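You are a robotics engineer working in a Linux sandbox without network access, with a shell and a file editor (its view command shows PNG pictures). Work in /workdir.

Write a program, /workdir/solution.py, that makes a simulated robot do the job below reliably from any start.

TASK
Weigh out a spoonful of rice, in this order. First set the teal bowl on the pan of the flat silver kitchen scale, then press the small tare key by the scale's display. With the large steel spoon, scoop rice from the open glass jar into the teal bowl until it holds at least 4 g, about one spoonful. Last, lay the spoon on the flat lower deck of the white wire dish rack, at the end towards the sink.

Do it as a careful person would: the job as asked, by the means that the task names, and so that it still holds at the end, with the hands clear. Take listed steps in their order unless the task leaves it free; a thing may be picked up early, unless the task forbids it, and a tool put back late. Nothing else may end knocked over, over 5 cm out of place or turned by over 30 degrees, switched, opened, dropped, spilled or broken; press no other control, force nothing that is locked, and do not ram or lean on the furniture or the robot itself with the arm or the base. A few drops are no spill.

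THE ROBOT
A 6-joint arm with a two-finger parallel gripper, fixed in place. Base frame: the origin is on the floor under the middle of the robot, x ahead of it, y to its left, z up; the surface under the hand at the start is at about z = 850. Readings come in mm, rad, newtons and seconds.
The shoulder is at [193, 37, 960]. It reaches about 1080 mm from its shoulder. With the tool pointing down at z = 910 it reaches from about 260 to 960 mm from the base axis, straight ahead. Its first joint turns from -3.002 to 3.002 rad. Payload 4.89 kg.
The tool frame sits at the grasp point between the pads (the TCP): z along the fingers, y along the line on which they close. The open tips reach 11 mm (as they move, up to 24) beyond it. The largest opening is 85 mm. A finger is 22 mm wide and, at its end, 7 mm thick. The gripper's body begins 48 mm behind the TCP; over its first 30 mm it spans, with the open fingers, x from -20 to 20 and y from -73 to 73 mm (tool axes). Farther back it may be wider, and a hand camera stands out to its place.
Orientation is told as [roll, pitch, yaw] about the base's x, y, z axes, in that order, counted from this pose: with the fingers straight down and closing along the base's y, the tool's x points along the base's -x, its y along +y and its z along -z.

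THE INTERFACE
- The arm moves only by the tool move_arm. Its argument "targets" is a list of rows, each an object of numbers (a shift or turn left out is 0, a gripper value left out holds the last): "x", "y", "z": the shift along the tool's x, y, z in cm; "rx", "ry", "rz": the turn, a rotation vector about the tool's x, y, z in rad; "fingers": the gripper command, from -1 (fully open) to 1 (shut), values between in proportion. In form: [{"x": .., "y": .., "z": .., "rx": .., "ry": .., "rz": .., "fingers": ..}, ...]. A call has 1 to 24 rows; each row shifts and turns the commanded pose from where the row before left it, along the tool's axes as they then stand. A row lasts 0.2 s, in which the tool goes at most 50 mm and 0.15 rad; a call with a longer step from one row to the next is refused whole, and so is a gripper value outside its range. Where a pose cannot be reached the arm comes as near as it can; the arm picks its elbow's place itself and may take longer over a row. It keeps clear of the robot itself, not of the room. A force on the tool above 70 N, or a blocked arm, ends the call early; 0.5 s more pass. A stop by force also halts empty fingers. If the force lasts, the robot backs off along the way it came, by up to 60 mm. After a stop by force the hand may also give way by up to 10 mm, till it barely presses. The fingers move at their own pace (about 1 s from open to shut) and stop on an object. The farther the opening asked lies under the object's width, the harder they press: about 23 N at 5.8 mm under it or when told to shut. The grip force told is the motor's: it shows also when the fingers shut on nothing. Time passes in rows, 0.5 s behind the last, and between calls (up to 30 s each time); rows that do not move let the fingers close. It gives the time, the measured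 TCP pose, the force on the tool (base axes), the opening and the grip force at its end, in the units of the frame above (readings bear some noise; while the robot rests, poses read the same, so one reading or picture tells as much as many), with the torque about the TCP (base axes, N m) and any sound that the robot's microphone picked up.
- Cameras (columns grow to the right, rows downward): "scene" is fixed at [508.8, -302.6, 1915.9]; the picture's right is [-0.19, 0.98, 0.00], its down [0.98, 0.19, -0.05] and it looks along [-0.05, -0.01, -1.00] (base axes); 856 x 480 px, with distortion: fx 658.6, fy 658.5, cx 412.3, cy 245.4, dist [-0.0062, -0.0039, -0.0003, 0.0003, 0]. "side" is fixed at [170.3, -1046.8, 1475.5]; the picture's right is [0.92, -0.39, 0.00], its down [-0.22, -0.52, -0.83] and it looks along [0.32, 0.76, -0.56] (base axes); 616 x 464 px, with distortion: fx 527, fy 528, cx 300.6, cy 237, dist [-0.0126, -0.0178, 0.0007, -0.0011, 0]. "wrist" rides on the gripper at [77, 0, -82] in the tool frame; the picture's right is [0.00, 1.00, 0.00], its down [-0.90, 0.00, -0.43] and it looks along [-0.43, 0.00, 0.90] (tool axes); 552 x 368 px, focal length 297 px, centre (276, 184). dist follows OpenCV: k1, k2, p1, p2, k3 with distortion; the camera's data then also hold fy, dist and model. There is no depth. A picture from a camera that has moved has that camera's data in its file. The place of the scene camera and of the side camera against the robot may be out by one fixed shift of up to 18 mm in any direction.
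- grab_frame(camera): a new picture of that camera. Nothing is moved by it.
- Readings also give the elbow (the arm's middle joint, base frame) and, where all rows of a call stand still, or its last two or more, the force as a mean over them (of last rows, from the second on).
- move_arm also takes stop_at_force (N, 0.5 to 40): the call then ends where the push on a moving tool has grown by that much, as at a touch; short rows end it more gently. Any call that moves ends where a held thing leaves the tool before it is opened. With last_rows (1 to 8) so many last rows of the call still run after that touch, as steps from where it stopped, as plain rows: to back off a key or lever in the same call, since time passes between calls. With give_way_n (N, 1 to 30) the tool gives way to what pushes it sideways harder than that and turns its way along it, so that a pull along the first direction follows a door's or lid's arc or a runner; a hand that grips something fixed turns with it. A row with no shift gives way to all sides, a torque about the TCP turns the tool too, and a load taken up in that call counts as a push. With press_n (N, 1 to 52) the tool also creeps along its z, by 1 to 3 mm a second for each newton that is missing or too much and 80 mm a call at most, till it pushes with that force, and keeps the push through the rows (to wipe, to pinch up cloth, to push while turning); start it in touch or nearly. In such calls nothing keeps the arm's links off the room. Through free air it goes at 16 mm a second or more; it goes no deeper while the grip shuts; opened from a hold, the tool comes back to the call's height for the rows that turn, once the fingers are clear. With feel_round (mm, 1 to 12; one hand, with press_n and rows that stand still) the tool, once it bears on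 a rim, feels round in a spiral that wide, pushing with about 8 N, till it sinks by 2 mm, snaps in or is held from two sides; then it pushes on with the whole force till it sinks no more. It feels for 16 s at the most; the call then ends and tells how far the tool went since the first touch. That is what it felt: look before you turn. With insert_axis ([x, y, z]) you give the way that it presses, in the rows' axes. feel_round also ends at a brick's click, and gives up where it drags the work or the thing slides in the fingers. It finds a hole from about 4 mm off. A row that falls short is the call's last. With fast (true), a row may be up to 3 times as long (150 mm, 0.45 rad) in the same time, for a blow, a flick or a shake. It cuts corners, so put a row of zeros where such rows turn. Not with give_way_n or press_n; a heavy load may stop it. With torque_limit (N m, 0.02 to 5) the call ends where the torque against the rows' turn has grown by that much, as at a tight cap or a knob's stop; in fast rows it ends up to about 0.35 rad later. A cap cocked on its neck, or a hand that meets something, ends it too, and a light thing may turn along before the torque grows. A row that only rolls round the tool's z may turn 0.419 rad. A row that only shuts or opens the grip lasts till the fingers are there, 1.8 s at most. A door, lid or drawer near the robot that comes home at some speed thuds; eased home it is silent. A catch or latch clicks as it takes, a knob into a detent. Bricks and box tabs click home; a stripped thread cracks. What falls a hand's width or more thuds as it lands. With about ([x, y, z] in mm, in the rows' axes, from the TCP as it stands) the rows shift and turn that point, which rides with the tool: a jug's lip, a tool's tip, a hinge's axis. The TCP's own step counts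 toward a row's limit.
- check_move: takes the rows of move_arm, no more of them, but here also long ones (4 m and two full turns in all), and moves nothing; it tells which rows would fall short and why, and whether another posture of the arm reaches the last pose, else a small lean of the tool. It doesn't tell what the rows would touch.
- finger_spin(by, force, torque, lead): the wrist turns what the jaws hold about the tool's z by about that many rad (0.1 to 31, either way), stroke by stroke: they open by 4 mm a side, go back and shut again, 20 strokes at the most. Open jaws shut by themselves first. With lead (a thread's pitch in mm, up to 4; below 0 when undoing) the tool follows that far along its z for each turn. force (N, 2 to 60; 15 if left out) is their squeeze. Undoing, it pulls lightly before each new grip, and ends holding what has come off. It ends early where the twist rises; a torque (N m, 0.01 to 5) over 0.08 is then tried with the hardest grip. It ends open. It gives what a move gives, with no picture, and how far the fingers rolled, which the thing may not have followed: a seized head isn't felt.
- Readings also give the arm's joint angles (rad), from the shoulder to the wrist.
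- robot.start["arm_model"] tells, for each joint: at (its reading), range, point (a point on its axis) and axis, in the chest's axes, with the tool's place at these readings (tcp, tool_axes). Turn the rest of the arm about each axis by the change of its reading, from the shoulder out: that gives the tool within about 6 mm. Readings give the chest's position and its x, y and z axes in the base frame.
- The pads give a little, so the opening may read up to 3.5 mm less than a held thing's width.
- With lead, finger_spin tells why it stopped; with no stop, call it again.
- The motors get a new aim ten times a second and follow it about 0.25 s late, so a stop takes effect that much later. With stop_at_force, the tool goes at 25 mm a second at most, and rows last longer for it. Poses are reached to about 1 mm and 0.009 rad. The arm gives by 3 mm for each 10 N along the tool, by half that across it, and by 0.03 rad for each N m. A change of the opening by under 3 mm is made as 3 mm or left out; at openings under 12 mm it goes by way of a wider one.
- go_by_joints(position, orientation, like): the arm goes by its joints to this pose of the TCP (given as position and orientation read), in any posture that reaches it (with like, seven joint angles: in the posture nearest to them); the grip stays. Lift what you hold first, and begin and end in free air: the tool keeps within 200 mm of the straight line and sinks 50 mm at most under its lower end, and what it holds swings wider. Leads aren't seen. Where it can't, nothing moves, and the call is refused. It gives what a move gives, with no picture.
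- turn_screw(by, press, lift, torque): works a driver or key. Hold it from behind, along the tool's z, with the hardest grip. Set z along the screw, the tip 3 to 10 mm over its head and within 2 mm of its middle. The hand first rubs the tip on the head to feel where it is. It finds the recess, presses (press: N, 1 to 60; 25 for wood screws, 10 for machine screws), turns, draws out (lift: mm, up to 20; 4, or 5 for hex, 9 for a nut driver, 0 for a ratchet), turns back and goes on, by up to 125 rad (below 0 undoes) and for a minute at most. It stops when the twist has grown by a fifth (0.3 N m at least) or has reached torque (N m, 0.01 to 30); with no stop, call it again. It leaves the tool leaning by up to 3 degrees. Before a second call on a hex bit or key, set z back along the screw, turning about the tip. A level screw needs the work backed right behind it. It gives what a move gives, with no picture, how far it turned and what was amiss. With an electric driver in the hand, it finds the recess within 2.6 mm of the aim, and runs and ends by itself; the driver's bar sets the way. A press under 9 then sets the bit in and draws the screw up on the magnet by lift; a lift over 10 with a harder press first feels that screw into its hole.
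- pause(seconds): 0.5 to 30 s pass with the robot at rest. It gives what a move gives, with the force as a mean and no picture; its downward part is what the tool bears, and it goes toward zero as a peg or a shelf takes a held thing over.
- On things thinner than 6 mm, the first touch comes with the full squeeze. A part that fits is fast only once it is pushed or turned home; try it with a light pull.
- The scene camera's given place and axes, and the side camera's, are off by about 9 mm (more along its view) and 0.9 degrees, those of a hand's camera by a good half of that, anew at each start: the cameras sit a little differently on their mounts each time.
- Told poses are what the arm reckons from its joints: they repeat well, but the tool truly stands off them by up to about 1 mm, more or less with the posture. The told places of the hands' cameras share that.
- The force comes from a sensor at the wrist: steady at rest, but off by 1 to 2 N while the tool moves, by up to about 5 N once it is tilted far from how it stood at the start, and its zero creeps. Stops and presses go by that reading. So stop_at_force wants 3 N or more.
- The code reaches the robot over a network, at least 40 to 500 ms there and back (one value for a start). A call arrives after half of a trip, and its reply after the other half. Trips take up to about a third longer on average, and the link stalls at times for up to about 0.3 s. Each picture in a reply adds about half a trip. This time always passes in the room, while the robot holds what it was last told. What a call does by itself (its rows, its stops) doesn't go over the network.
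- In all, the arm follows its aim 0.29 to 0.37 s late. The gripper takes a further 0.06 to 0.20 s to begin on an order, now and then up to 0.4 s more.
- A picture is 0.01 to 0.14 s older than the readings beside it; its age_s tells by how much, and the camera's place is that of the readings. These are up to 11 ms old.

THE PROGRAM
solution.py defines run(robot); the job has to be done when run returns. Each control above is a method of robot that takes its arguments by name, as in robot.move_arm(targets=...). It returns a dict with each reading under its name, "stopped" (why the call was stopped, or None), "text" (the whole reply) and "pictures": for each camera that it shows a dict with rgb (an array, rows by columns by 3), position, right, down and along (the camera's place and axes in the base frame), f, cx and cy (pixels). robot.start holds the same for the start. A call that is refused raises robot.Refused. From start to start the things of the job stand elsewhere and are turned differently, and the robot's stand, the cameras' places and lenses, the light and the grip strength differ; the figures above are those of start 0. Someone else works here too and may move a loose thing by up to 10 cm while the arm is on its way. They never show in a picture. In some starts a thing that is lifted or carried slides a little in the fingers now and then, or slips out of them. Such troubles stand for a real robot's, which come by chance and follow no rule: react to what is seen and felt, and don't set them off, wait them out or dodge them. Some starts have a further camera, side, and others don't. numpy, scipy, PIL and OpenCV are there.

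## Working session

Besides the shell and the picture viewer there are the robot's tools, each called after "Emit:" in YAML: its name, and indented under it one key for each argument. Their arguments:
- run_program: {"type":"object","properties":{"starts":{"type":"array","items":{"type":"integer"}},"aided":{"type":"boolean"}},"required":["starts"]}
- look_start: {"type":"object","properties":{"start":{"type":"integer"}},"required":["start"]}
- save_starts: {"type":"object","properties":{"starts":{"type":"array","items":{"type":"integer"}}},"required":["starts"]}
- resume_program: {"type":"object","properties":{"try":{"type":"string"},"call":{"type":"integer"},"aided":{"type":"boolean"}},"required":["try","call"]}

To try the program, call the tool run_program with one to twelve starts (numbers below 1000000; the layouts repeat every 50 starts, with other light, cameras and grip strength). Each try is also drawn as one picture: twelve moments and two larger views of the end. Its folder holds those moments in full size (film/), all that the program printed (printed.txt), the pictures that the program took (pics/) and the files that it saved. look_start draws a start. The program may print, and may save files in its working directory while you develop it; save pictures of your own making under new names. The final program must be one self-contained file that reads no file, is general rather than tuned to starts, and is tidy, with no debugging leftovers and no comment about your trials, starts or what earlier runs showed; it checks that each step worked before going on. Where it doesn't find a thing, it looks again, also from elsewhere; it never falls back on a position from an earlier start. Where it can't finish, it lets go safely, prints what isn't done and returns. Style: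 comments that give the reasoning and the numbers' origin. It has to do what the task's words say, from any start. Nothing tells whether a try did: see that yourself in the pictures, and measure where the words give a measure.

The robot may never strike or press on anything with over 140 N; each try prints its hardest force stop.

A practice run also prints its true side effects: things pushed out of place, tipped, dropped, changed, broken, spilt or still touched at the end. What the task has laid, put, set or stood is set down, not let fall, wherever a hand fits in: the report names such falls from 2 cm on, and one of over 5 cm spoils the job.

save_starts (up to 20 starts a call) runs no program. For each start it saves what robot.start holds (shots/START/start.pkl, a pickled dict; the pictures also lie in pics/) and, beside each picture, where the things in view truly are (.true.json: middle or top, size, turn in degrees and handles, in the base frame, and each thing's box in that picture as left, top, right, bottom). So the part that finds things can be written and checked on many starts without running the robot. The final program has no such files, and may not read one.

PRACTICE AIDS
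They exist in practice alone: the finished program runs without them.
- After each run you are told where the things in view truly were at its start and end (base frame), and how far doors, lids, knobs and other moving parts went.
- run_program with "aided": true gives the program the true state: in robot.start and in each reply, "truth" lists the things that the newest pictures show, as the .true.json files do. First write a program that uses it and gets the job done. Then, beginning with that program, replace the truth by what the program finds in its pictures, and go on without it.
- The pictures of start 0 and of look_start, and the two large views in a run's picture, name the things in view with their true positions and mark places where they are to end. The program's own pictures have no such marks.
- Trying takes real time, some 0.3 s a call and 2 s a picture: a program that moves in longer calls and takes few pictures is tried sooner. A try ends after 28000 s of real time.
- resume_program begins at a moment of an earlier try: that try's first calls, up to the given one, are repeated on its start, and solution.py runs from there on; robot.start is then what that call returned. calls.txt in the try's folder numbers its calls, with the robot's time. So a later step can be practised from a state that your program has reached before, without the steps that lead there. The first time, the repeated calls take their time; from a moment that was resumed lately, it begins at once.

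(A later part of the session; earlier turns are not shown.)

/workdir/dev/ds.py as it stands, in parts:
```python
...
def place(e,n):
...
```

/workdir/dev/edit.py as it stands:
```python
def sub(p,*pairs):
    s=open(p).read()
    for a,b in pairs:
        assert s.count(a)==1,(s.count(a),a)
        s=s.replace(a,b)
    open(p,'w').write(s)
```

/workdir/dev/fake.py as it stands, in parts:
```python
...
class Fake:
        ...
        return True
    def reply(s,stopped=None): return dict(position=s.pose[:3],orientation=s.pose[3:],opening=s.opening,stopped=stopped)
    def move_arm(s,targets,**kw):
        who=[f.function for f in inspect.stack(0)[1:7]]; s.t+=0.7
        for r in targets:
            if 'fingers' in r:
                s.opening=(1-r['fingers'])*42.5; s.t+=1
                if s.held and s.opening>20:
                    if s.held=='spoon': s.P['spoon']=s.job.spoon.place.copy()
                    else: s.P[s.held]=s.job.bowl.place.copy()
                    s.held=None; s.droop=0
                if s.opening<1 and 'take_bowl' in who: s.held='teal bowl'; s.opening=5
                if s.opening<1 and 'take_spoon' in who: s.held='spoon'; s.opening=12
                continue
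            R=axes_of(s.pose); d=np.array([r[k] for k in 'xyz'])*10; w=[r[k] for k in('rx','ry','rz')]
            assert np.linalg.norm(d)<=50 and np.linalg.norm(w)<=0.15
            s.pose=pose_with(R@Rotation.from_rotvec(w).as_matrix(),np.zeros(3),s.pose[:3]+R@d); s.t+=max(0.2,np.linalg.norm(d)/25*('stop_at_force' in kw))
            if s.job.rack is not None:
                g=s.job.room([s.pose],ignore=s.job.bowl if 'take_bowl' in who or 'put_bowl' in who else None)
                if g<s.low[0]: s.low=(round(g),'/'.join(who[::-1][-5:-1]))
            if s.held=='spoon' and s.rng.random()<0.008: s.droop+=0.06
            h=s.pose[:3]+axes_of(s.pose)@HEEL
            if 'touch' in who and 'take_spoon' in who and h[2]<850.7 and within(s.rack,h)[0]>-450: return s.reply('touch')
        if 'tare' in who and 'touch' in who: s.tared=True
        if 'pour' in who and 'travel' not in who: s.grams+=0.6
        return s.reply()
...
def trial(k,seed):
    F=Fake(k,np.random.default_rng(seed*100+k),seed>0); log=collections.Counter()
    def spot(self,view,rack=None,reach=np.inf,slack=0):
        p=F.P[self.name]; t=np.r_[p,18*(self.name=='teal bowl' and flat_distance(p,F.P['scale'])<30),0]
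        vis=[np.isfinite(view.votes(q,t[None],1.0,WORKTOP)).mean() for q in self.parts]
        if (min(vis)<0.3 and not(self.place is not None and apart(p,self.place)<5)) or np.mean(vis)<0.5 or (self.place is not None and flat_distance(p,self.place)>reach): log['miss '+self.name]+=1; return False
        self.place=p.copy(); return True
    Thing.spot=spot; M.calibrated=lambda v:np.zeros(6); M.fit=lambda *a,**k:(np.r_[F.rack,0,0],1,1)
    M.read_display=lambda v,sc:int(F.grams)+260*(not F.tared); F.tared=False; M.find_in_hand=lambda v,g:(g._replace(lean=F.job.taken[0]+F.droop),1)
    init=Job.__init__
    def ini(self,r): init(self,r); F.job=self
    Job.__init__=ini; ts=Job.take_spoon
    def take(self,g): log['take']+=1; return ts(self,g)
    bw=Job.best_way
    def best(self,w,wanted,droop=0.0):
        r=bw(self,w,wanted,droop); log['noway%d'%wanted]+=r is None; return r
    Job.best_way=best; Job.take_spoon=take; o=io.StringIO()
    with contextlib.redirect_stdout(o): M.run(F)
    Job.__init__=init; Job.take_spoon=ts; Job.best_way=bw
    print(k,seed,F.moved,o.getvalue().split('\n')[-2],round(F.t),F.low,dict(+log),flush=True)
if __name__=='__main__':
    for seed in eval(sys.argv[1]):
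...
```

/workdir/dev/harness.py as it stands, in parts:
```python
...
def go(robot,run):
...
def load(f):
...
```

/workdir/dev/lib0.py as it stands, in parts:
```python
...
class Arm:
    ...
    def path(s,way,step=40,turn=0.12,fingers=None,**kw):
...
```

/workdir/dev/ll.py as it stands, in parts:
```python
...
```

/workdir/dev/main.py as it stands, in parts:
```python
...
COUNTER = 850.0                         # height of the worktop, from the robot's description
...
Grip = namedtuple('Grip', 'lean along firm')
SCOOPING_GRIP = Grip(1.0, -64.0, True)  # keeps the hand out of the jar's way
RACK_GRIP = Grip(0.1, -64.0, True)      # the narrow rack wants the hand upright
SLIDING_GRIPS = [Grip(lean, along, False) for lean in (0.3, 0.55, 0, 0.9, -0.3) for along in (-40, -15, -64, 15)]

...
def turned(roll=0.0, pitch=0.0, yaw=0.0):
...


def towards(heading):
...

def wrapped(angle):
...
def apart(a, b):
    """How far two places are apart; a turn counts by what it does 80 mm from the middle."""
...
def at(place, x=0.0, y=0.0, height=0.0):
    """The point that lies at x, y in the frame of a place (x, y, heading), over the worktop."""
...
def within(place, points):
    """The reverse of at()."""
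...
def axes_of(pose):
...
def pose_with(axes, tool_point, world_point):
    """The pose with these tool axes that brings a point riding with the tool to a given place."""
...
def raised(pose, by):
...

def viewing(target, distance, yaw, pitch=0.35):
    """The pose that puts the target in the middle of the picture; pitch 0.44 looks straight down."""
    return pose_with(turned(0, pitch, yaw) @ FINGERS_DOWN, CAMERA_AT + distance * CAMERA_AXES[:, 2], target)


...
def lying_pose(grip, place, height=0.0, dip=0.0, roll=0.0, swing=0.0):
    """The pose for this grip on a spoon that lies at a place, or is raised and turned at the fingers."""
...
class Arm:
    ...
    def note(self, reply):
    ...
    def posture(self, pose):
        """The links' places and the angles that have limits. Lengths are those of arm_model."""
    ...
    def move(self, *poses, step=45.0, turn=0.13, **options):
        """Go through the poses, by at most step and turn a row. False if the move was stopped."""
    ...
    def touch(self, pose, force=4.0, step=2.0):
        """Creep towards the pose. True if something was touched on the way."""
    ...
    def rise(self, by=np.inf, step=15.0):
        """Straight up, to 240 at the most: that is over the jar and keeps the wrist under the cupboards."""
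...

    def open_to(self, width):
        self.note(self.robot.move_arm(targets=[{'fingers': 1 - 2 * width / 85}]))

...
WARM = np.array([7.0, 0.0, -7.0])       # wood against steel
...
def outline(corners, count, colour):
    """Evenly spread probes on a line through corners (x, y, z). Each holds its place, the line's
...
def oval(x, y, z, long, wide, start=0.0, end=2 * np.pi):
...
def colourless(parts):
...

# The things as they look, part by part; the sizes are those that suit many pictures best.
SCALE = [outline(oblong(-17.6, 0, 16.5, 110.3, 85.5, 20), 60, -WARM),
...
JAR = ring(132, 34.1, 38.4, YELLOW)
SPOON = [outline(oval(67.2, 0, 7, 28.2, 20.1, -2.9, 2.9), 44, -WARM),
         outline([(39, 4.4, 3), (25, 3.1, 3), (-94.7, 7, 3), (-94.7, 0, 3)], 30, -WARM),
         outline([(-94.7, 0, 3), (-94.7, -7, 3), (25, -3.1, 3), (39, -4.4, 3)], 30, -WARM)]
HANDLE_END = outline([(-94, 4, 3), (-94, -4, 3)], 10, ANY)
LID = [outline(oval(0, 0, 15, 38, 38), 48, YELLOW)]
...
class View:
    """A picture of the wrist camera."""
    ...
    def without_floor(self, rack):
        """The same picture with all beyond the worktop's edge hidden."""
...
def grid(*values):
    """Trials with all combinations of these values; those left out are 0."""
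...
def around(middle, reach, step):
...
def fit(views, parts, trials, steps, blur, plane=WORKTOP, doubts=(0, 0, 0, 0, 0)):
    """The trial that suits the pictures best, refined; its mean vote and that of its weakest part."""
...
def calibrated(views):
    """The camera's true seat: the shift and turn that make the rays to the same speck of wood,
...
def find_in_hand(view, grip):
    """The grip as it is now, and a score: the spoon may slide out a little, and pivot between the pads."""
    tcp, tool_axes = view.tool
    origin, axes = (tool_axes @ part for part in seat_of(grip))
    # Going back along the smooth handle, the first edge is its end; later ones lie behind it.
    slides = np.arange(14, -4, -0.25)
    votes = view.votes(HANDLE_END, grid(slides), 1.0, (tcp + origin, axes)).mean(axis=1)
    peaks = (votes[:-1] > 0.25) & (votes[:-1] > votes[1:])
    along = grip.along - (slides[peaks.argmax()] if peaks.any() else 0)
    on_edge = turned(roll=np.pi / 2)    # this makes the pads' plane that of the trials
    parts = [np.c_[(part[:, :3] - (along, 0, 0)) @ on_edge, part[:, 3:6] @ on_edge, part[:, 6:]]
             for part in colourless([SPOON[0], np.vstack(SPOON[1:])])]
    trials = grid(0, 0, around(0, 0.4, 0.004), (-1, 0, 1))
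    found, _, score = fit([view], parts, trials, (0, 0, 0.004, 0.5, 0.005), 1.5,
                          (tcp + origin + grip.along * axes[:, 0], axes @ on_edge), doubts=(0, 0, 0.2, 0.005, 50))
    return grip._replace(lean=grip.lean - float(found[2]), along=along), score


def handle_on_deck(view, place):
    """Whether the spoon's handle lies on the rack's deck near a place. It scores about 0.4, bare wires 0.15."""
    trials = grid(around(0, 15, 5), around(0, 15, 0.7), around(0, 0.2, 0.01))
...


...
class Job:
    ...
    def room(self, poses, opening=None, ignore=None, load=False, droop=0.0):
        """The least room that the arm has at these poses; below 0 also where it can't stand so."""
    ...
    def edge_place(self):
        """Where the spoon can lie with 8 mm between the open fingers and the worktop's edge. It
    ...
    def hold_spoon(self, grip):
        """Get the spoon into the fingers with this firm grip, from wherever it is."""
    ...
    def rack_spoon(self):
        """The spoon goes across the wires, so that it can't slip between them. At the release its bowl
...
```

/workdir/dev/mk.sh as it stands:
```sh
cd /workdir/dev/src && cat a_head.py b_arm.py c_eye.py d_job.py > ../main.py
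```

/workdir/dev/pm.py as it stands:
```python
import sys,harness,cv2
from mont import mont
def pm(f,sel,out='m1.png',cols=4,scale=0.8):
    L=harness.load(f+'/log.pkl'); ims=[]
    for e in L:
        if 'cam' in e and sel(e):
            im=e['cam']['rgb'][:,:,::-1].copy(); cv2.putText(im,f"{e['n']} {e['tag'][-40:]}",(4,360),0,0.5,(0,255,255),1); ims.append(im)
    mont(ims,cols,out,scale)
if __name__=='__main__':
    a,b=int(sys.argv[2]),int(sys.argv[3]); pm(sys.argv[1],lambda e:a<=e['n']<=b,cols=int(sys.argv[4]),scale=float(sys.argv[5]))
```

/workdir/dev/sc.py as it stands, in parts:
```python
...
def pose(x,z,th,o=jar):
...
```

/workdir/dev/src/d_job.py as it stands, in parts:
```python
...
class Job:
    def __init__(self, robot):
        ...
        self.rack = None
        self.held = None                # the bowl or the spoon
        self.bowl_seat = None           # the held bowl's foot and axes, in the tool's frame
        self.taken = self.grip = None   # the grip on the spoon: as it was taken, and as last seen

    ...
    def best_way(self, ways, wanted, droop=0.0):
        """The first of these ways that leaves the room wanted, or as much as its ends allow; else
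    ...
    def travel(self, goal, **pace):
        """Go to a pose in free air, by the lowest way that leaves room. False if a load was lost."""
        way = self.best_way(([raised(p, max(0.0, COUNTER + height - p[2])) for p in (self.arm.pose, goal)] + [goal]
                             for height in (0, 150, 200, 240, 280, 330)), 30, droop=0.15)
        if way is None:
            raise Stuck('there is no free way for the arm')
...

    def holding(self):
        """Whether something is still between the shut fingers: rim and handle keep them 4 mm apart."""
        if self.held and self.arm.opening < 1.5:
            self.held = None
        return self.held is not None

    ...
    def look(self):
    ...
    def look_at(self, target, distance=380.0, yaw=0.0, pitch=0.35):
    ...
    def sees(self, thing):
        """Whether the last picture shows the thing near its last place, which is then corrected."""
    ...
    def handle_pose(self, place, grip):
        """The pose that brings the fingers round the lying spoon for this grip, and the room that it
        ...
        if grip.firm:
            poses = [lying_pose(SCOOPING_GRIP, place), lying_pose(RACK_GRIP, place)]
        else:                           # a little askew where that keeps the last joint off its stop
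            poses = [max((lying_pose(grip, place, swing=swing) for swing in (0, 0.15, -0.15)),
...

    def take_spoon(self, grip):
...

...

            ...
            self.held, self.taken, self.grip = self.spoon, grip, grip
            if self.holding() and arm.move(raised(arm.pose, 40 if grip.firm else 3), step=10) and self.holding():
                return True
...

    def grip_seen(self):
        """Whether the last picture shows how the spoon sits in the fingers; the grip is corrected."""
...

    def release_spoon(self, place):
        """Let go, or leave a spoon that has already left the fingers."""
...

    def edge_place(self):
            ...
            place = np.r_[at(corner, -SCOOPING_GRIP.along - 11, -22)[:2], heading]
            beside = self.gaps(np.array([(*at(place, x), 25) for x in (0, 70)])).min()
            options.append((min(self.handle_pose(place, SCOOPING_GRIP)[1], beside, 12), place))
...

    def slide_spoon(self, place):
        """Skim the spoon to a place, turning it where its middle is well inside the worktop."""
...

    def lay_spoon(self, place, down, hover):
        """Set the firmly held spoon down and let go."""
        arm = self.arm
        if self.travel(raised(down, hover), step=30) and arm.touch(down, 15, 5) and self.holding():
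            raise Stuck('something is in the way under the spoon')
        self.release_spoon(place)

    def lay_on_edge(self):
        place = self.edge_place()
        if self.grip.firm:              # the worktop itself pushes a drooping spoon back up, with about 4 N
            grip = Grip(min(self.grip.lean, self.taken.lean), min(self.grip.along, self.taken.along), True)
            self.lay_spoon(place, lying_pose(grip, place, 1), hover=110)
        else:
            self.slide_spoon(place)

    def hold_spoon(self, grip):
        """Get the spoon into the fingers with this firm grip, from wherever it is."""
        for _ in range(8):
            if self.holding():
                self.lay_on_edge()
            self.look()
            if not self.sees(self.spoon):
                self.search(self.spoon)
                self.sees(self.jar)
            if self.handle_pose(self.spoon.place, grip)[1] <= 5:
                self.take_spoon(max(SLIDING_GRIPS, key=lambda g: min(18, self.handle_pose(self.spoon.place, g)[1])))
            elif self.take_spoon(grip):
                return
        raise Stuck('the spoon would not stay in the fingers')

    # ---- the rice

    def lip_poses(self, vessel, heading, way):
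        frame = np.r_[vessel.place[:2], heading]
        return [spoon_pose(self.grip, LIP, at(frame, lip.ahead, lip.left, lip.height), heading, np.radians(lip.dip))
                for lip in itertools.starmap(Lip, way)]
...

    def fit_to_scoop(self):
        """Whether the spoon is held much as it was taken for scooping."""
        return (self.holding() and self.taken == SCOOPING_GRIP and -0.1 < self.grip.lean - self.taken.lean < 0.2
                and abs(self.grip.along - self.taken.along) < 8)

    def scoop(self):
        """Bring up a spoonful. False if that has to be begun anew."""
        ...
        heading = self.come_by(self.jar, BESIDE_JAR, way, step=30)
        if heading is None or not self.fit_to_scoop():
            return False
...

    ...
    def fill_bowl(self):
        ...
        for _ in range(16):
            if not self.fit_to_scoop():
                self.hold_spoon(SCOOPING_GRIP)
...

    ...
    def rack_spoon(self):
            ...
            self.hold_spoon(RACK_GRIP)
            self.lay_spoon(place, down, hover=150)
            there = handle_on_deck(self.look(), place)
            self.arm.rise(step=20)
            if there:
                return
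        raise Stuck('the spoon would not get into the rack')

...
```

View /workdir/dev/m1.png

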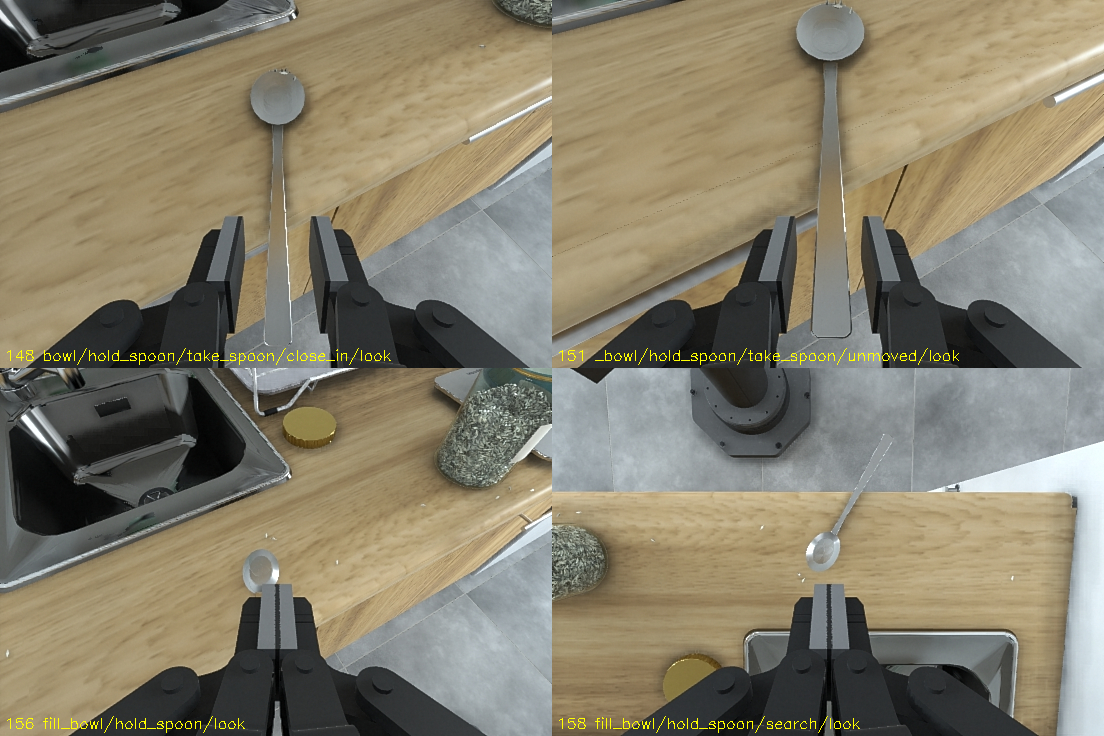

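```bash
cd /workdir/dev; cat > t_turn.py <<'E'
import fake,numpy as np
from main import *
def job(k):
    F=fake.Fake(k,np.random.default_rng(0),False); J=Job(F); F.job=J; J.rack=F.rack
    for t in (J.scale,J.bowl,J.jar,J.lid,J.spoon): t.place=F.P[t.name].copy()
    J.bowl.place=np.r_[J.scale.place[:2],0]
    return F,J
if __name__=='__main__':
  for k in range(20):
    F,J=job(k); e=J.edge_place(); o=[]
    for lean in (1.0,1.2,1.3,1.4):
        g=Grip(lean,-64,True); r=[]
        for spin in (0,np.pi):
            P=[lying_pose(g,np.r_[at(e,a)[:2],e[2]],h) for a,h in ((0,0),(0,22),(0,60),(90,22),(90,110))]
            P=[pose_with(axes_of(p)@turned(yaw=spin),np.zeros(3),p[:3]) for p in P]
            r.append([int(J.room([p],26)) for p in P])
        o.append(str([min(x) for x in r]) if k else str(r))
    p=lying_pose(Grip(1.3,-64,True),e); y=J.arm.posture(p)[0]; w=p[:3]-242*axes_of(p)[:,2]-J.arm.shoulder; b=np.arctan2(w[1],w[0])-np.arcsin(134/np.hypot(*w[:2]))
    print(k,within(J.rack,J.arm.shoulder)[:2].round(),within(J.rack,at(e))[:2].round(),round(e[2]-J.rack[2],2),'twist %.2f inline %.2f'%(wrapped(b-y),axes_of(p)[:,2]@towards(b+np.pi/2)),*o)
E
python3 t_turn.py
```

```text
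0 [-855.   35.] [-422.  235.] -0.5 twist -2.39 inline -0.93 [[44, 57, 79, 36, 122], [44, 57, 79, 36, 115]] [[44, 54, 67, 28, 110], [44, 54, 67, 28, 91]] [[44, 53, 64, 24, 104], [44, 53, 64, 24, 79]] [[44, 51, 62, 20, 92], [44, 51, 62, 20, 67]]
1 [-825.    3.] [-422.  235.] -0.5 twist -2.12 inline -0.95 [36, 36] [28, 28] [24, 24] [20, 20]
2 [-830.   -1.] [-422.  235.] -0.5 twist -2.13 inline -0.95 [36, 36] [28, 28] [24, 24] [20, 20]
3 [-871.  -13.] [-422.  235.] -0.5 twist -2.28 inline -0.94 [36, 36] [28, 28] [24, 24] [20, 20]
4 [-807.  -25.] [-422.  235.] -0.5 twist -1.88 inline -0.96 [36, 36] [28, 28] [24, 24] [20, 20]
5 [-867.  -34.] [-422.  235.] -0.5 twist -2.19 inline -0.95 [36, 36] [28, 28] [24, 24] [20, 20]
6 [-875.   14.] [-422.  235.] -0.5 twist -2.39 inline -0.93 [36, 36] [28, 28] [24, 24] [20, 20]
7 [-825.  -39.] [-422.  235.] -0.5 twist -1.94 inline -0.96 [36, 36] [28, 28] [24, 24] [20, 20]
8 [-788.   48.] [-422.  235.] -0.5 twist -2.11 inline -0.95 [36, 36] [28, 28] [24, 24] [20, 20]
9 [-860.   50.] [-422.  235.] -0.5 twist -2.46 inline -0.91 [36, 36] [28, 28] [24, 24] [20, 20]
10 [-841.  -25.] [-422.  235.] -0.5 twist -2.09 inline -0.95 [36, 36] [28, 28] [24, 24] [20, 20]
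11 [-794.   23.] [-422.  235.] -0.5 twist -2.02 inline -0.96 [36, 36] [28, 28] [24, 24] [20, 20]
12 [-841.  -43.] [-422.  235.] -0.5 twist -2.02 inline -0.96 [36, 36] [28, 28] [24, 24] [20, 20]
13 [-882.   27.] [-422.  235.] -0.5 twist -2.46 inline -0.92 [36, 36] [28, 28] [24, 24] [20, 20]
14 [-815.  -38.] [-422.  235.] -0.5 twist -1.88 inline -0.96 [36, 36] [28, 28] [24, 24] [20, 20]
15 [-815.   -0.] [-422.  235.] -0.5 twist -2.05 inline -0.95 [36, 36] [28, 28] [24, 24] [20, 20]
16 [-793.   25.] [-422.  235.] -0.5 twist -2.02 inline -0.96 [36, 36] [28, 28] [24, 24] [20, 20]
17 [-790.    3.] [-422.  235.] -0.5 twist -1.89 inline -0.96 [36, 36] [28, 28] [24, 24] [20, 20]
18 [-863.   14.] [-422.  235.] -0.5 twist -2.35 inline -0.93 [36, 36] [28, 28] [24, 24] [20, 20]
19 [-862.   41.] [-422.  235.] -0.5 twist -2.44 inline -0.92 [36, 36] [28, 28] [24, 24] [20, 20]
```

```bash
cd /workdir/dev; cat > e1.py <<'E'
from edit import sub
sub('src/a_head.py',
("""SLIDING_GRIPS =""","""LEVEL_GRIP = Grip(1.4, -64.0, True)     # nearly along the handle, so that a roll turns the spoon over
SLIDING_GRIPS ="""),
("""def viewing(""",'''def rolled_over(pose):
    return pose_with(axes_of(pose) @ turned(yaw=np.pi), np.zeros(3), pose[:3])


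def viewing('''))
sub('src/b_arm.py',
("""    def open_to(self""",'''    def roll_over(self):
        """Half a turn about the fingers, in the direction that the last joint has room for."""
        by = -np.copysign(np.pi, self.reply['joint angles'][-1])
        self.note(self.robot.move_arm(targets=[{'rz': by / 16}] * 16))

    def open_to(self'''))
sub('src/c_eye.py',
("""SPOON = [outline(oval(67.2, 0, 7, 28.2, 20.1, -2.9, 2.9), 44, -WARM),
         outline([(39, 4.4, 3), (25, 3.1, 3), (-94.7, 7, 3), (-94.7, 0, 3)], 30, -WARM),
         outline([(-94.7, 0, 3), (-94.7, -7, 3), (25, -3.1, 3), (39, -4.4, 3)], 30, -WARM)]
""","""SPOON, SPOON_FACE_DOWN = spoon_parts(rim=7, neck=3), spoon_parts(rim=1, neck=5)
"""),
("""# The things as they look""",'''def spoon_parts(rim, neck):
    """The spoon's bowl and the two sides of its handle, with its rim and neck at these heights."""
    side = np.array([(39, 4.4, neck), (25, 3.1, neck), (-94.7, 7, 3), (-94.7, 0, 3)])
    return [outline(oval(67.2, 0, rim, 28.2, 20.1, -2.9, 2.9), 44, -WARM),
            outline(side, 30, -WARM), outline(side[::-1] * (1, -1, 1), 30, -WARM)]


# The things as they look'''),
("""    parts = [np.c_[(part[:, :3] - (along, 0, 0)) @ on_edge, part[:, 3:6] @ on_edge, part[:, 6:]]
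             for part in colourless([SPOON[0], np.vstack(SPOON[1:])])]
""","""    in_sight = [np.vstack(SPOON[1:])] + (SPOON[:1] if grip.lean > 0.7 else [])  # upright, the hand sees only the handle
    parts = [np.c_[(part[:, :3] - (along, 0, 0)) @ on_edge, part[:, 3:6] @ on_edge, part[:, 6:]]
             for part in colourless(in_sight)]
"""),
("""def handle_on_deck(""",'''def face_down(view, place):
    """Seen from the side, the spoon's rim stands over the line of its handle, or lies under it."""
    trials = grid(around(place[0], 12, 1.5), around(place[1], 12, 1.5), around(place[2], 0.12, 0.02))
    up, down = (fit([view], parts, trials, (1, 1, 0.02, 0, 0), 1.5)[1] for parts in (SPOON, SPOON_FACE_DOWN))
    return down > max(up, 0.3)


def handle_on_deck('''))
sub('src/d_job.py',
('''        """Go to a pose in free air, by the lowest way that leaves room. False if a load was lost."""
        way = self.best_way(([raised(p, max(0.0, COUNTER + height - p[2])) for p in (self.arm.pose, goal)] + [goal]
                             for height in (0, 150, 200, 240, 280, 330)), 30, droop=0.15)
''','''        """Go to a pose in free air by the lowest way that leaves room; where the hand can't turn on
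        the way, it does so upright at either end. False if a load was lost."""
        ends = [[raised(pose, max(0.0, COUNTER + height - pose[2])) for pose in (self.arm.pose, goal)]
                for height in (0, 150, 200, 240, 280, 330)]
        detours = ([a, np.r_[spot[:3], 0, 0, a[5]], np.r_[spot[:3], 0, 0, b[5]], b, goal]
                   for a, b in ends for spot in (a, b))
        way = self.best_way(([a, b, goal] for a, b in ends), 30, droop=0.15) or self.best_way(detours, 30, droop=0.15)
'''),
("""            poses = [lying_pose(SCOOPING_GRIP, place), lying_pose(RACK_GRIP, place)]
""","""            poses = [lying_pose(firm, place) for firm in (SCOOPING_GRIP, RACK_GRIP, LEVEL_GRIP)]
"""),
("""raised(arm.pose, 40 if grip.firm else 3)""","""raised(arm.pose, 30 if grip.firm else 3)"""),
("""    def release_spoon(self""",'''    def held_with(self, grip):
        """Whether the spoon was taken with this grip and, when last seen, still sat much that way."""
        return (self.holding() and self.taken == grip and -0.15 < self.grip.lean - grip.lean < 0.3
                and abs(self.grip.along - grip.along) < 10)

    def seated(self):
        self.look()
        return self.grip_seen() and self.held_with(self.taken)

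    def release_spoon(self'''),
("""for x in (0, 70)])).min()""","""for x in (0, 70, 150)])).min()"""),
("""    def slide_spoon(self""",'''    def inland_pose(self, grip, height):
        """The spoon is raised and lowered well inside the edge, so that it never hangs over the floor."""
        place = self.edge_place()
        return lying_pose(grip, np.r_[at(place, 80)[:2], place[2]], height)

    def lift_spoon(self):
        return all(self.travel(self.inland_pose(self.taken, height), step=20) for height in (30, 190))

    def slide_spoon(self'''),
('''    def lay_spoon(self, place, down, hover):
        """Set the firmly held spoon down and let go."""
        arm = self.arm
        if self.travel(raised(down, hover), step=30) and arm.touch(down, 15, 5) and self.holding():
''','''    def lay_spoon(self, place, hover, *way):
        """Set the firmly held spoon down and let go."""
        if self.travel(hover, step=30) and not self.arm.move(*way, step=5, stop_at_force=15) and self.holding():
'''),
('''    def lay_on_edge(self):
        place = self.edge_place()
        if self.grip.firm:              # the worktop itself pushes a drooping spoon back up, with about 4 N
            grip = Grip(min(self.grip.lean, self.taken.lean), min(self.grip.along, self.taken.along), True)
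            self.lay_spoon(place, lying_pose(grip, place, 1), hover=110)
        else:
            self.slide_spoon(place)
''','''    def lay_on_edge(self):
        """However far a firmly held spoon has swung down in the fingers, it lands at a slant from a
        level hand. The worktop then pushes it back into place, with about 4 N."""
        place = self.edge_place()
        if self.grip.firm:
            grip = Grip(min(self.grip.lean, self.taken.lean), min(self.grip.along, self.taken.along), True)
            self.lay_spoon(place, self.inland_pose(LEVEL_GRIP, 190), self.inland_pose(LEVEL_GRIP, 30),
                           lying_pose(grip, place, 25), lying_pose(grip, place, 1))
        else:
            self.slide_spoon(place)

    def turn_spoon_over(self):
        self.spoon.parts = SPOON_FACE_DOWN
        taken = self.take_spoon(LEVEL_GRIP)
        self.spoon.parts = SPOON
        if taken and self.lift_spoon():
            place = self.edge_place()
            self.arm.roll_over()        # the camera now hangs below, and has to stay outside the edge
            self.lay_spoon(place, self.arm.pose, *(rolled_over(lying_pose(LEVEL_GRIP, place, height))
                                                   for height in (80, 4)))
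            self.arm.rise(90)
            self.arm.roll_over()

    def spoon_face_down(self):
        place = self.spoon.place
        view = self.look_at(at(place, 30, 25), 240, place[2] - self.rack[2] + np.pi / 2, -0.3)
        return self.sees(self.spoon) is not None and face_down(view.without_floor(self.rack), self.spoon.place)
'''),
('''        for _ in range(8):
            if self.holding():
                self.lay_on_edge()
            self.look()
''','''        tumbled = False
        for _ in range(10):
            if self.holding():
                self.lay_on_edge()
            left_at = self.spoon.place
            self.look()
'''),
('''            if self.handle_pose(self.spoon.place, grip)[1] <= 5:
''','''            tumbled |= apart(self.spoon.place, left_at) > 15
            if self.handle_pose(self.spoon.place, grip)[1] <= 5:
'''),
('''            elif self.take_spoon(grip):
                return
''','''            elif tumbled and grip == SCOOPING_GRIP and self.spoon_face_down():
                self.turn_spoon_over()
            elif self.take_spoon(grip) and self.lift_spoon() and self.seated():
                return
'''),
('''    def fit_to_scoop(self):
        """Whether the spoon is held much as it was taken for scooping."""
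        return (self.holding() and self.taken == SCOOPING_GRIP and -0.1 < self.grip.lean - self.taken.lean < 0.2
                and abs(self.grip.along - self.taken.along) < 8)

''',''),
("heading is None or not self.fit_to_scoop()","heading is None or not self.held_with(SCOOPING_GRIP)"),
("            if not self.fit_to_scoop():","            if not self.held_with(SCOOPING_GRIP):"),
('''            self.lay_spoon(place, down, hover=150)
            there = handle_on_deck(self.look(), place)
            self.arm.rise(step=20)
            if there:
                return
''','''            if self.travel(raised(down, 150), step=30) and self.seated():
                self.lay_spoon(place, self.arm.pose, down)
                there = handle_on_deck(self.look(), place)
                self.arm.rise(step=20)
                if there:
                    return
'''))
E
python3 e1.py; sh mk.sh; python3 - <<'E'
import harness,numpy as np,pickle
from main import *
st=pickle.load(open('../shots/10/start.pkl','rb')); m=st['arm_model']; print(m['axis'][-1],m['tool_axes'],m['range'][-1],m['at'])
L=harness.load('../runs/027_start60/log.pkl')
for i in (150,157,135): print(L[i]['joint angles'],L[i]['orientation'])
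E
```

```text
[-0.0016, -0.001, -1.0] [[-1.0, 0.001, 0.0016], [0.001, 1.0, -0.001], [-0.0016, -0.001, -1.0]] [-3.05433, 3.05433] [-0.74892, -0.01833, 0.0, 1.44635, 1.4275, 1.57254, -0.74805]
[0.161, 0.501, 0.0, 2.365, 3.217, 2.525, -1.991] [0.0, 0.997, 1.969]
[-0.463, 0.25, 0.0, 1.285, 1.192, 1.497, 0.197] [0.002, 0.349, -0.674]
[-1.14, 0.03, 0.0, 1.765, 2.009, 1.97, -2.082] [-0.002, 0.45, 0.899]
```

```bash
cd /workdir/dev; cat > e2.py <<'E'
from edit import sub
sub('src/d_job.py',
("        tumbled = False\n",""),("            left_at = self.spoon.place\n",""),
("            tumbled |= apart(self.spoon.place, left_at) > 15\n",""),
("elif tumbled and","elif self.dropped and"),
("""        self.bowl_seat = None """,'''        self.dropped = False            # whether anything has slipped out of the fingers
        self.bowl_seat = None '''),
("""        if self.held and self.arm.opening < 1.5:
            self.held = None
""","""        if self.held and self.arm.opening < 1.5:
            self.held, self.dropped = None, True
"""),
("return self.sees(self.spoon) is not None and face_down(view.without_floor(self.rack), self.spoon.place)","return face_down(view.without_floor(self.rack), place)"))
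sub('fake.py',
("stopped=stopped)\n","stopped=stopped,**{'joint angles':[s.twist()]})\n    def twist(s):\n        w=s.pose[:3]-242*axes_of(s.pose)[:,2]-s.job.arm.shoulder; return wrapped(np.arctan2(w[1],w[0])-np.arcsin(134/np.hypot(*w[:2]))-s.job.arm.posture(s.pose)[0])\n"),
("[r[k] for k in 'xyz'])*10; w=[r[k] for","[r.get(k,0) for k in 'xyz'])*10; w=[r.get(k,0) for"),
("np.linalg.norm(w)<=0.15","np.linalg.norm(w)<=(0.15 if len(r)>1 else 0.419)"),
("    init=Job.__init__\n","    M.face_down=lambda v,p:log.update(['fd']) or log['fd']==1\n    init=Job.__init__\n"),
("F.job=self","F.job=self; self.dropped=k%2==0"))
E
python3 e2.py; sh mk.sh; time python3 fake.py "[0]" "range(20)"
```

```text
0 0 None Done. 449 (-3, 'trial/run/tare/touch') {'miss scale': 1, 'miss spoon': 1, 'miss jar': 1, 'take': 5, 'fd': 3}
1 0 None Done. 346 (-3, 'trial/run/tare/touch') {'miss scale': 1, 'miss spoon': 1, 'take': 3}
2 0 None Done. 394 (-3, 'trial/run/tare/touch') {'miss scale': 2, 'miss spoon': 1, 'take': 4, 'fd': 2}
3 0 None Done. 352 (-3, 'trial/run/tare/touch') {'miss scale': 1, 'miss spoon': 1, 'miss jar': 1, 'take': 3}
4 0 None Done. 444 (-3, 'trial/run/tare/touch') {'miss scale': 1, 'miss spoon': 1, 'take': 5, 'fd': 3}
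5 0 None Done. 385 (-3, 'trial/run/tare/touch') {'miss scale': 2, 'miss spoon': 1, 'miss jar': 1, 'take': 4}
6 0 None Done. 400 (-3, 'trial/run/tare/touch') {'miss scale': 2, 'miss spoon': 1, 'miss jar': 1, 'take': 4, 'fd': 2}
7 0 None Done. 340 (-3, 'trial/run/tare/touch') {'miss scale': 1, 'miss spoon': 1, 'miss jar': 1, 'take': 3}
8 0 None Done. 393 (-3, 'trial/run/tare/touch') {'miss scale': 1, 'miss spoon': 1, 'take': 4, 'fd': 2}
9 0 None Done. 341 (-3, 'trial/run/tare/touch') {'miss scale': 2, 'miss spoon': 1, 'take': 3}
10 0 None Done. 396 (-3, 'trial/run/tare/touch') {'miss scale': 1, 'miss spoon': 1, 'take': 4, 'fd': 2}
11 0 None Done. 340 (-3, 'trial/run/tare/touch') {'miss scale': 1, 'miss spoon': 1, 'miss jar': 1, 'take': 3}
12 0 None Done. 446 (-3, 'trial/run/tare/touch') {'miss scale': 1, 'miss spoon': 1, 'miss jar': 1, 'take': 5, 'fd': 3}
13 0 None Done. 397 (-3, 'trial/run/tare/touch') {'miss scale': 2, 'miss spoon': 1, 'take': 4}
14 0 None Done. 444 (-3, 'trial/run/tare/touch') {'miss scale': 2, 'miss spoon': 1, 'take': 5, 'fd': 3}
15 0 None Done. 346 (-3, 'trial/run/tare/touch') {'miss scale': 3, 'miss spoon': 1, 'take': 3}
16 0 None Done. 439 (-3, 'trial/run/tare/touch') {'miss scale': 1, 'miss spoon': 1, 'take': 5, 'fd': 3}
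17 0 None Done. 378 (-3, 'trial/run/tare/touch') {'miss scale': 1, 'miss spoon': 1, 'miss jar': 1, 'take': 4}
18 0 None Done. 438 (-3, 'trial/run/tare/touch') {'miss scale': 1, 'miss spoon': 1, 'take': 5, 'fd': 3}
19 0 None Done. 337 (-3, 'trial/run/tare/touch') {'miss scale': 1, 'miss spoon': 1, 'take': 3}
real	1m2.989s
user	1m2.898s
sys	0m0.256s
```

```bash
cd /workdir/dev; cat > res.py <<'E'
"""Resume helper: rebuilds the job's knowledge from an earlier log."""
import sys; sys.path.insert(0,'/workdir/dev')
import numpy as np,harness,pickle,types
from main import *
def rebuild(robot,run,call,held=None):
    L=harness.load(f'/workdir/runs/{run}/log.pkl'); T=L[call]['truth']; k=int(run.split('start')[1])%50
    st=pickle.load(open(f'/workdir/shots/{k}/start.pkl','rb'))
    robot.start=dict(robot.start,arm_model=st['arm_model']); robot.start.setdefault('chest position',st['chest position'])
    J=Job(robot); op=85; V=[]
    for e in L[:call]:
        op=e.get('opening',op)
        if 'cam' in e and e['tag'].startswith('survey/look_at'): V.append(View(e['cam'],op,np.zeros(6)))
    J.mount=calibrated(V)
    J.rack=np.r_[T['dish rack']['top'][:2],np.radians(T['dish rack']['yaw']+90)]
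    J.scale.place=np.r_[T['kitchen scale pan']['top'][:2],np.radians(T['kitchen scale pan']['yaw']+90)]
    for t,n in((J.bowl,'bowl'),(J.jar,'rice jar'),(J.lid,'lid'),(J.spoon,'spoon')): t.place=np.r_[T[n]['centre'][:2],np.radians(T[n]['yaw'])*(n=='spoon')]
    if held: J.held,J.taken,J.grip=J.spoon,held,held
    return J
E
cat > ../solution.py <<'E'
import sys; sys.path.insert(0,'/workdir/dev')
import harness,res
from main import *
def go(robot):
    J=res.rebuild(robot,'027_start60',155); J.dropped=True
    J.hold_spoon(SCOOPING_GRIP); print(J.grip)
    J.rack_spoon()
def run(robot): harness.go(robot,go)
E
```

```text
(no output)
```

Emit:
resume_program:
  try: "027_start60"
  call: 155
  aided: true

```text
start 60: the program ran to its end; ended at 410 s after 26 calls; force stops 0; side effects: spoon was dropped, not set down; spoon was let fall 6 cm into its place; picture: runs/029_start60/film.png
truly, at the start (base frame, mm): bowl middle [673.0, -70.0, 880.0], turned -102.0 degrees; kitchen scale pan top [344.0, -517.0, 868.0], turned -129.0 degrees; kitchen scale tare button middle [228.0, -495.0, 869.0], slid to -0.0 (shut 0.0, open 2.0); spoon middle [492.0, -175.0, 853.0], turned -129.0 degrees; rice jar middle [390.0, -346.0, 924.0], turned -78.0 degrees; dish rack top [729.0, -508.0, 901.0], turned -129.0 degrees; lid middle [609.0, -333.0, 858.0], turned 141.0 degrees
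truly, at the end (base frame, mm): bowl middle [345.0, -517.0, 898.0], turned -102.0 degrees; kitchen scale pan top [344.0, -517.0, 868.0], turned -129.0 degrees; kitchen scale tare button middle [228.0, -495.0, 869.0], slid to -0.0 (shut 0.0, open 2.0); spoon middle [545.0, -33.0, 853.0], turned -72.0 degrees; rice jar middle [390.0, -346.0, 924.0], turned -78.0 degrees; dish rack top [729.0, -508.0, 901.0], turned -129.0 degrees; lid middle [609.0, -333.0, 858.0], turned 141.0 degrees
truly, parts that move: kitchen scale tare button slides from 0 (shut) to 2 (open) mm: -0 at the start, -0 to 1.1 on the way, -0 at the end; hob power key slides from 0 (shut) to 2 (open) mm: -0 at the start, -0 to -0 on the way, -0 at the end; back ring key slides from 0 (shut) to 2 (open) mm: -0 at the start, -0 to -0 on the way, -0 at the end; front ring key slides from 0 (shut) to 2 (open) mm: -0 at the start, -0 to -0 on the way, -0 at the end; hob minus key slides from 0 (shut) to 2 (open) mm: -0 at the start, -0 to -0 on the way, -0 at the end; tap spout turns from -28 (shut) to 28 (open) degrees: 0 at the start, 0 to 0 on the way, 0 at the end; kitchen tap turns from 0 (shut) to 28 (open) degrees: -0 at the start, -0 to -0 on the way, -0 at the end; hob plus key slides from 0 (shut) to 2 (open) mm: -0 at the start, -0 to -0 on the way, -0 at the end
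STOP 0  stopped in row 5: the held thing left the tool; the commanded pose is now the measured one
f.search(self.spoon)
    ~~~~~~~~~~~^^^^^^^^^^^^
  File "/workdir/dev/main.py", line 724, in search
    self.travel(pose)
    ~~~~~~~~~~~^^^^^^
  File "/workdir/dev/main.py", line 689, in travel
    if self.arm.move(*way, **pace) and np.linalg.norm(self.arm.pose[:3] - goal[:3]) < 10:
       ~~~~~~~~~~~~~^^^^^^^^^^^^^^
  File "/workdir/dev/main.py", line 235, in move
    if self.note(self.robot.move_arm(targets=rows[first:first + 24], **options))['stopped']:
                 ~~~~~~~~~~~~~~~~~~~^^^^^^^^^^^^^^^^^^^^^^^^^^^^^^^^^^^^^^^^^^^
  File "/workdir/dev/harness.py", line 22, in f
    r=getattr(s.r,name)(**kw); s.rec(name,kw,r); return r
           ~~~~~~~~~~~~^^
Refused: row 2 steps farther than a row can; nothing moved

calls 26 pics 6 t None real 180
```

```bash
cd /workdir/dev; python3 ll.py ../runs/029_start60 0 30 | cut -c1-190; python3 - <<'E'
import harness
L=harness.load('../runs/029_start60/log.pkl')
for e in L[12:]:
    if 'position' in e: print(e['n'],e['orientation'],e['joint angles'],[ (k,v) for k,v in e.items() if k not in ('n','name','tag','truth','fresh','rows','opt','time_s','position','orientation','wrist_force','moment','opening','gripper_force','joint angles','elbow','chest position','chest axes') and v])
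E
python3 pm.py ../runs/029_start60 0 30 3 0.8
```

```text
0  349.7 [-492.  268.  176.] o 0.0 F [2.9, 0.3, 1.3] S spoon (array([-436.,  259.,    2.]), -29, 178)
1 go/hold_spoon/look PIC
2 go/hold_spoon/search/travel 357.1 [-388.  259.  275.] o 0.0 F [-0.7, -0.9, 0.8]  spoon (array([-436.,  259.,    2.]), -29, 178)
3 go/hold_spoon/search/look PIC
4 go/hold_spoon/spoon_face_down/look_at/travel 361.9 [-431.  210.  122.] o 0.0 F [1.9, -0.4, 0.7]  spoon (array([-436.,  259.,    2.]), -29, 178)
5 go/hold_spoon/spoon_face_down/look_at/look PIC
6 go/hold_spoon/turn_spoon_over/take_spoon/open_to 364.5 [-431.  210.  122.] o 25.9 F [1.7, -0.4, 0.5]  spoon (array([-436.,  259.,    2.]), -29, 178)
7 go/hold_spoon/turn_spoon_over/take_spoon/close_in/travel 369.3 [-505.  296.   58.] o 25.9 F [2.9, -0.1, 1.7]  spoon (array([-436.,  259.,    2.]), -29, 178)
8 go/hold_spoon/turn_spoon_over/take_spoon/close_in/look PIC
9 go/hold_spoon/turn_spoon_over/take_spoon 371.7 [-502.  296.   31.] o 25.9 F [2.6, -0.1, 1.6]  spoon (array([-436.,  259.,    2.]), -29, 178)
10 go/hold_spoon/turn_spoon_over/take_spoon/touch 374.0 [-502.  296.    8.] o 25.9 F [2.6, -0.3, 2.2]  spoon (array([-436.,  259.,    2.]), -29, 178)
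11 go/hold_spoon/turn_spoon_over/take_spoon/unmoved/look PIC
12 go/hold_spoon/turn_spoon_over/take_spoon 376.7 [-505.  297.    5.] o 25.9 F [3.9, -0.3, 2.6]  spoon (array([-436.,  259.,    2.]), -29, 178)
13 go/hold_spoon/turn_spoon_over/take_spoon/shut/open_to 378.6 [-505.  297.    5.] o 12.0 F [3.6, -0.4, 2.5]  spoon (array([-436.,  259.,    2.]), -29, 178)
14 go/hold_spoon/turn_spoon_over/take_spoon 380.3 [-505.  297.   35.] o 12.0 F [3.9, -0.2, 0.7]  spoon (array([-436.,  259.,   32.]), -29, 178)
15 go/hold_spoon/turn_spoon_over/lift_spoon/<genexpr>/travel 383.0 [-427.  238.   33.] o 12.0 F [3.8, -0.3, 1.5]  spoon (array([-359.,  201.,   41.]), -29, 169)
16 go/hold_spoon/turn_spoon_over/lift_spoon/<genexpr>/travel 386.2 [-421.  236.  193.] o 12.0 F [4.6, -0.9, 0.9]  spoon (array([-352.,  198.,  202.]), -29, 169)
17 go/hold_spoon/turn_spoon_over/roll_over 390.6 [-421.  236.  193.] o 12.0 F [3.9, -1.1, 1.4]  spoon (array([-360.,  203.,  158.]), -29, 31)
18 go/hold_spoon/turn_spoon_over/lay_spoon/travel 392.3 [-421.  236.  192.] o 12.0 F [3.7, -1.1, 1.5]  spoon (array([-359.,  202.,  158.]), -29, 31)
19 go/hold_spoon/turn_spoon_over/lay_spoon 398.1 [-477.  266.  109.] o 12.0 F [4.0, -1.0, 2.0]  spoon (array([-415.,  233.,   74.]), -29, 31)
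20 go/hold_spoon/turn_spoon_over/lay_spoon 399.4 [-477.  266.  109.] o 12.0 F [4.1, -1.0, 1.8]  spoon (array([-415.,  233.,   74.]), -29, 31)
21 go/hold_spoon/turn_spoon_over/lay_spoon/release_spoon/open_to 401.1 [-477.  266.  109.] o 23.5 F [3.9, -1.1, 2.4]  spoon (array([-442.,  253.,    3.]), -33, 0)
22 go/hold_spoon/turn_spoon_over/lay_spoon/release_spoon/rise 403.1 [-476.  266.  169.] o 23.5 F [4.6, -0.8, 1.8]  spoon (array([-442.,  253.,    3.]), -33, 0)
23 go/hold_spoon/turn_spoon_over/rise 405.2 [-476.  266.  240.] o 23.5 F [3.8, -1.0, 0.8]  spoon (array([-442.,  253.,    3.]), -33, 0)
24 go/hold_spoon/turn_spoon_over/roll_over 408.6 [-476.  266.  240.] o 23.5 F [3.8, -1.5, 2.2]  spoon (array([-442.,  253.,    3.]), -33, 0)
25 go/hold_spoon/look PIC
12 [-0.011, 1.239, 1.946] [0.29, 0.674, 0.0, 2.283, 3.232, 2.796, -1.859] [('out of reach, approached as far as the arm can', "row 3 (row 3: the arm would meet the robot's body; short by 1.0 mm and 0.07 rad)"), ("joints allow a turn about the tool's z of", [0.0, 0.0])]
13 [-0.012, 1.239, 1.944] [0.29, 0.675, 0.0, 2.283, 3.232, 2.798, -1.857] [('mean force', [3.61, -0.38, 2.59]), ("joints allow a turn about the tool's z of", [4.887, -1.222])]
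14 [-0.011, 1.239, 1.946] [0.29, 0.583, 0.0, 2.292, 3.149, 2.796, -1.857] [("joints allow a turn about the tool's z of", [4.887, -1.222])]
15 [-0.005, 1.389, 1.955] [0.08, 0.876, 0.0, 2.187, 4.091, 2.784, -2.627] [('out of reach, approached as far as the arm can', "row 7 (row 7: the arm would meet the robot's body; short by 6.0 mm and 0.017 rad)"), ("joints allow a turn about the tool's z of", [5.585, -0.349])]
16 [-0.007, 1.398, 1.951] [0.066, 0.438, 0.0, 2.224, 3.725, 2.779, -2.662] [("joints allow a turn about the tool's z of", [5.76, -0.349])]
17 [-0.007, -1.4, -1.178] [0.068, 0.442, 0.0, 2.222, 3.728, 2.782, 0.476] [("joints allow a turn about the tool's z of", [2.618, -3.491])]
18 [-0.016, -1.4, -1.171] [0.068, 0.442, 0.0, 2.222, 3.728, 2.784, 0.476] [('mean force', [3.87, -1.08, 1.45]), ("joints allow a turn about the tool's z of", [2.618, -3.491])]
19 [-0.017, -1.4, -1.161] [0.215, 0.613, 0.0, 2.276, 3.684, 2.896, 0.756] [('out of reach, approached as far as the arm can', "row 23 (row 23: the arm would meet the robot's body; short by 5.0 mm and 0.0 rad)"), ("joints allow a turn about the tool's z of", [0.0, -2.443])]
20 [-0.017, -1.4, -1.161] [0.215, 0.613, 0.0, 2.276, 3.684, 2.896, 0.756] [('out of reach, approached as far as the arm can', "row 1 (row 1: the arm would meet the robot's body; short by 5.0 mm and 0.0 rad)"), ("joints allow a turn about the tool's z of", [0.0, -2.443])]
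21 [-0.016, -1.4, -1.161] [0.215, 0.613, 0.0, 2.276, 3.684, 2.896, 0.756] [('mean force', [4.12, -0.91, 2.33]), ("joints allow a turn about the tool's z of", [2.269, -2.094])]
22 [-0.019, -1.4, -1.159] [0.215, 0.436, 0.0, 2.276, 3.508, 2.896, 0.756] [("joints allow a turn about the tool's z of", [0.0, -2.094])]
23 [-0.019, -1.4, -1.159] [0.213, 0.251, 0.0, 2.239, 3.29, 2.894, 0.754] [("joints allow a turn about the tool's z of", [0.0, -1.92])]
24 [-1.379, 0.499, 0.481] [0.215, 0.253, 0.0, 2.238, 3.286, 2.899, -1.316] [('out of reach, approached as far as the arm can', "row 11 (row 11: the arm would meet the robot's body; short by 0.0 mm and 0.087 rad)"), ("joints allow a turn about the tool's z of", [2.094, 0.0])]
```

View /workdir/dev/m1.png

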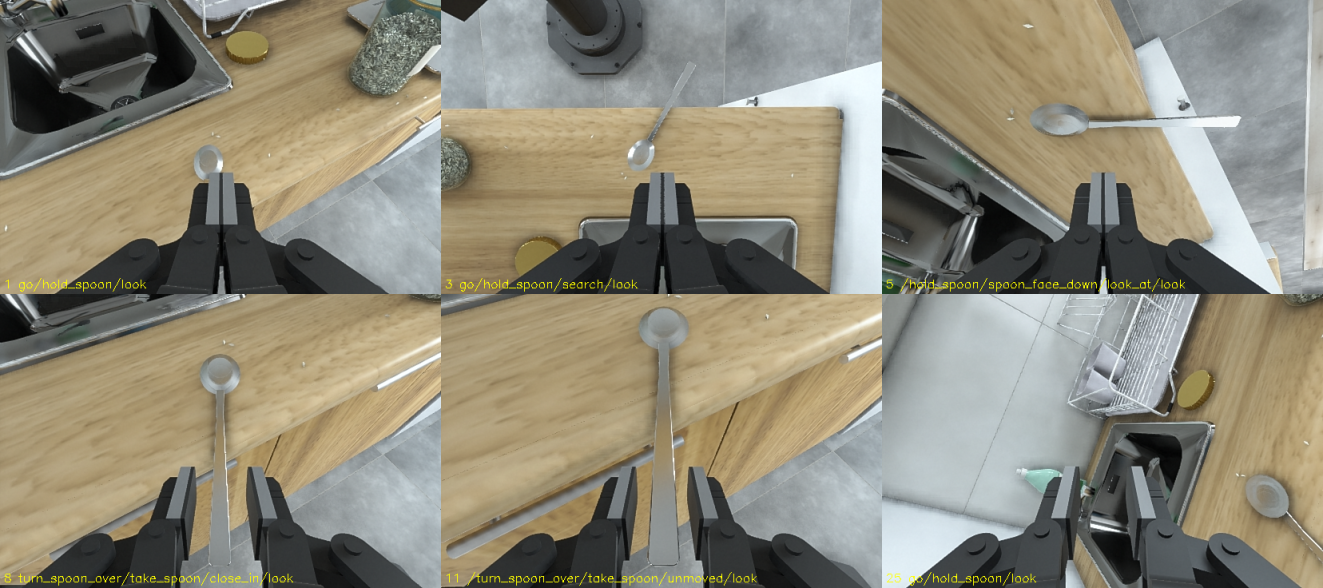

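```bash
cd /workdir/dev; python3 - <<'E'
import harness,glob,pickle,numpy as np,collections
for f in sorted(glob.glob('../runs/02[67]_*')):
    L=pickle.load(open(f+'/log.pkl','rb'))
    q=[(e['joint angles'][5],e['tag'][-30:]) for e in L if 'joint angles' in e]
    print(f[8:],min(q)[0],max(q),'elbow',max(e['joint angles'][3] for e in L if 'joint angles' in e),[(e['n'],e['tag'][-25:],v[-45:]) for e in L for k,v in e.items() if 'out of reach' in k])
E
```

```text
026_start2 1.169 (2.861, 'owl/pour/come_over/travel/move') elbow 2.426 []
026_start50 1.154 (2.615, 'owl/pour/come_over/travel/move') elbow 2.464 []
026_start55 1.152 (2.709, 'owl/pour/come_over/travel/move') elbow 2.3 []
026_start57 1.147 (2.738, 'owl/pour/come_over/travel/move') elbow 2.353 []
026_start62 1.037 (2.772, 'owl/pour/come_over/travel/move') elbow 2.328 []
026_start64 1.134 (2.562, 'ld_spoon/take_spoon/touch/move') elbow 2.363 []
027_start15 1.159 (2.539, 'y_on_edge/lay_spoon/touch/move') elbow 2.482 []
027_start16 1.258 (2.686, '_bowl/pour/come_by/travel/move') elbow 2.553 []
027_start17 1.176 (2.555, 'owl/hold_spoon/take_spoon/move') elbow 2.473 []
027_start18 1.145 (2.676, '_bowl/pour/come_by/travel/move') elbow 2.407 []
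027_start19 1.154 (2.688, '_bowl/pour/come_by/travel/move') elbow 2.484 []
027_start51 1.176 (2.71, '_bowl/pour/come_by/travel/move') elbow 2.461 []
027_start53 1.121 (2.519, '_bowl/pour/come_by/travel/move') elbow 2.342 []
027_start55 1.138 (2.628, '_bowl/pour/come_by/travel/move') elbow 2.302 []
027_start56 1.14 (2.541, '_bowl/pour/come_by/travel/move') elbow 2.402 []
027_start60 1.18 (2.672, '_bowl/pour/come_by/travel/move') elbow 2.367 []
027_start62 1.122 (2.543, 'ld_spoon/take_spoon/touch/move') elbow 2.323 []
027_start63 1.133 (2.512, '_bowl/pour/come_by/travel/move') elbow 2.428 []
```

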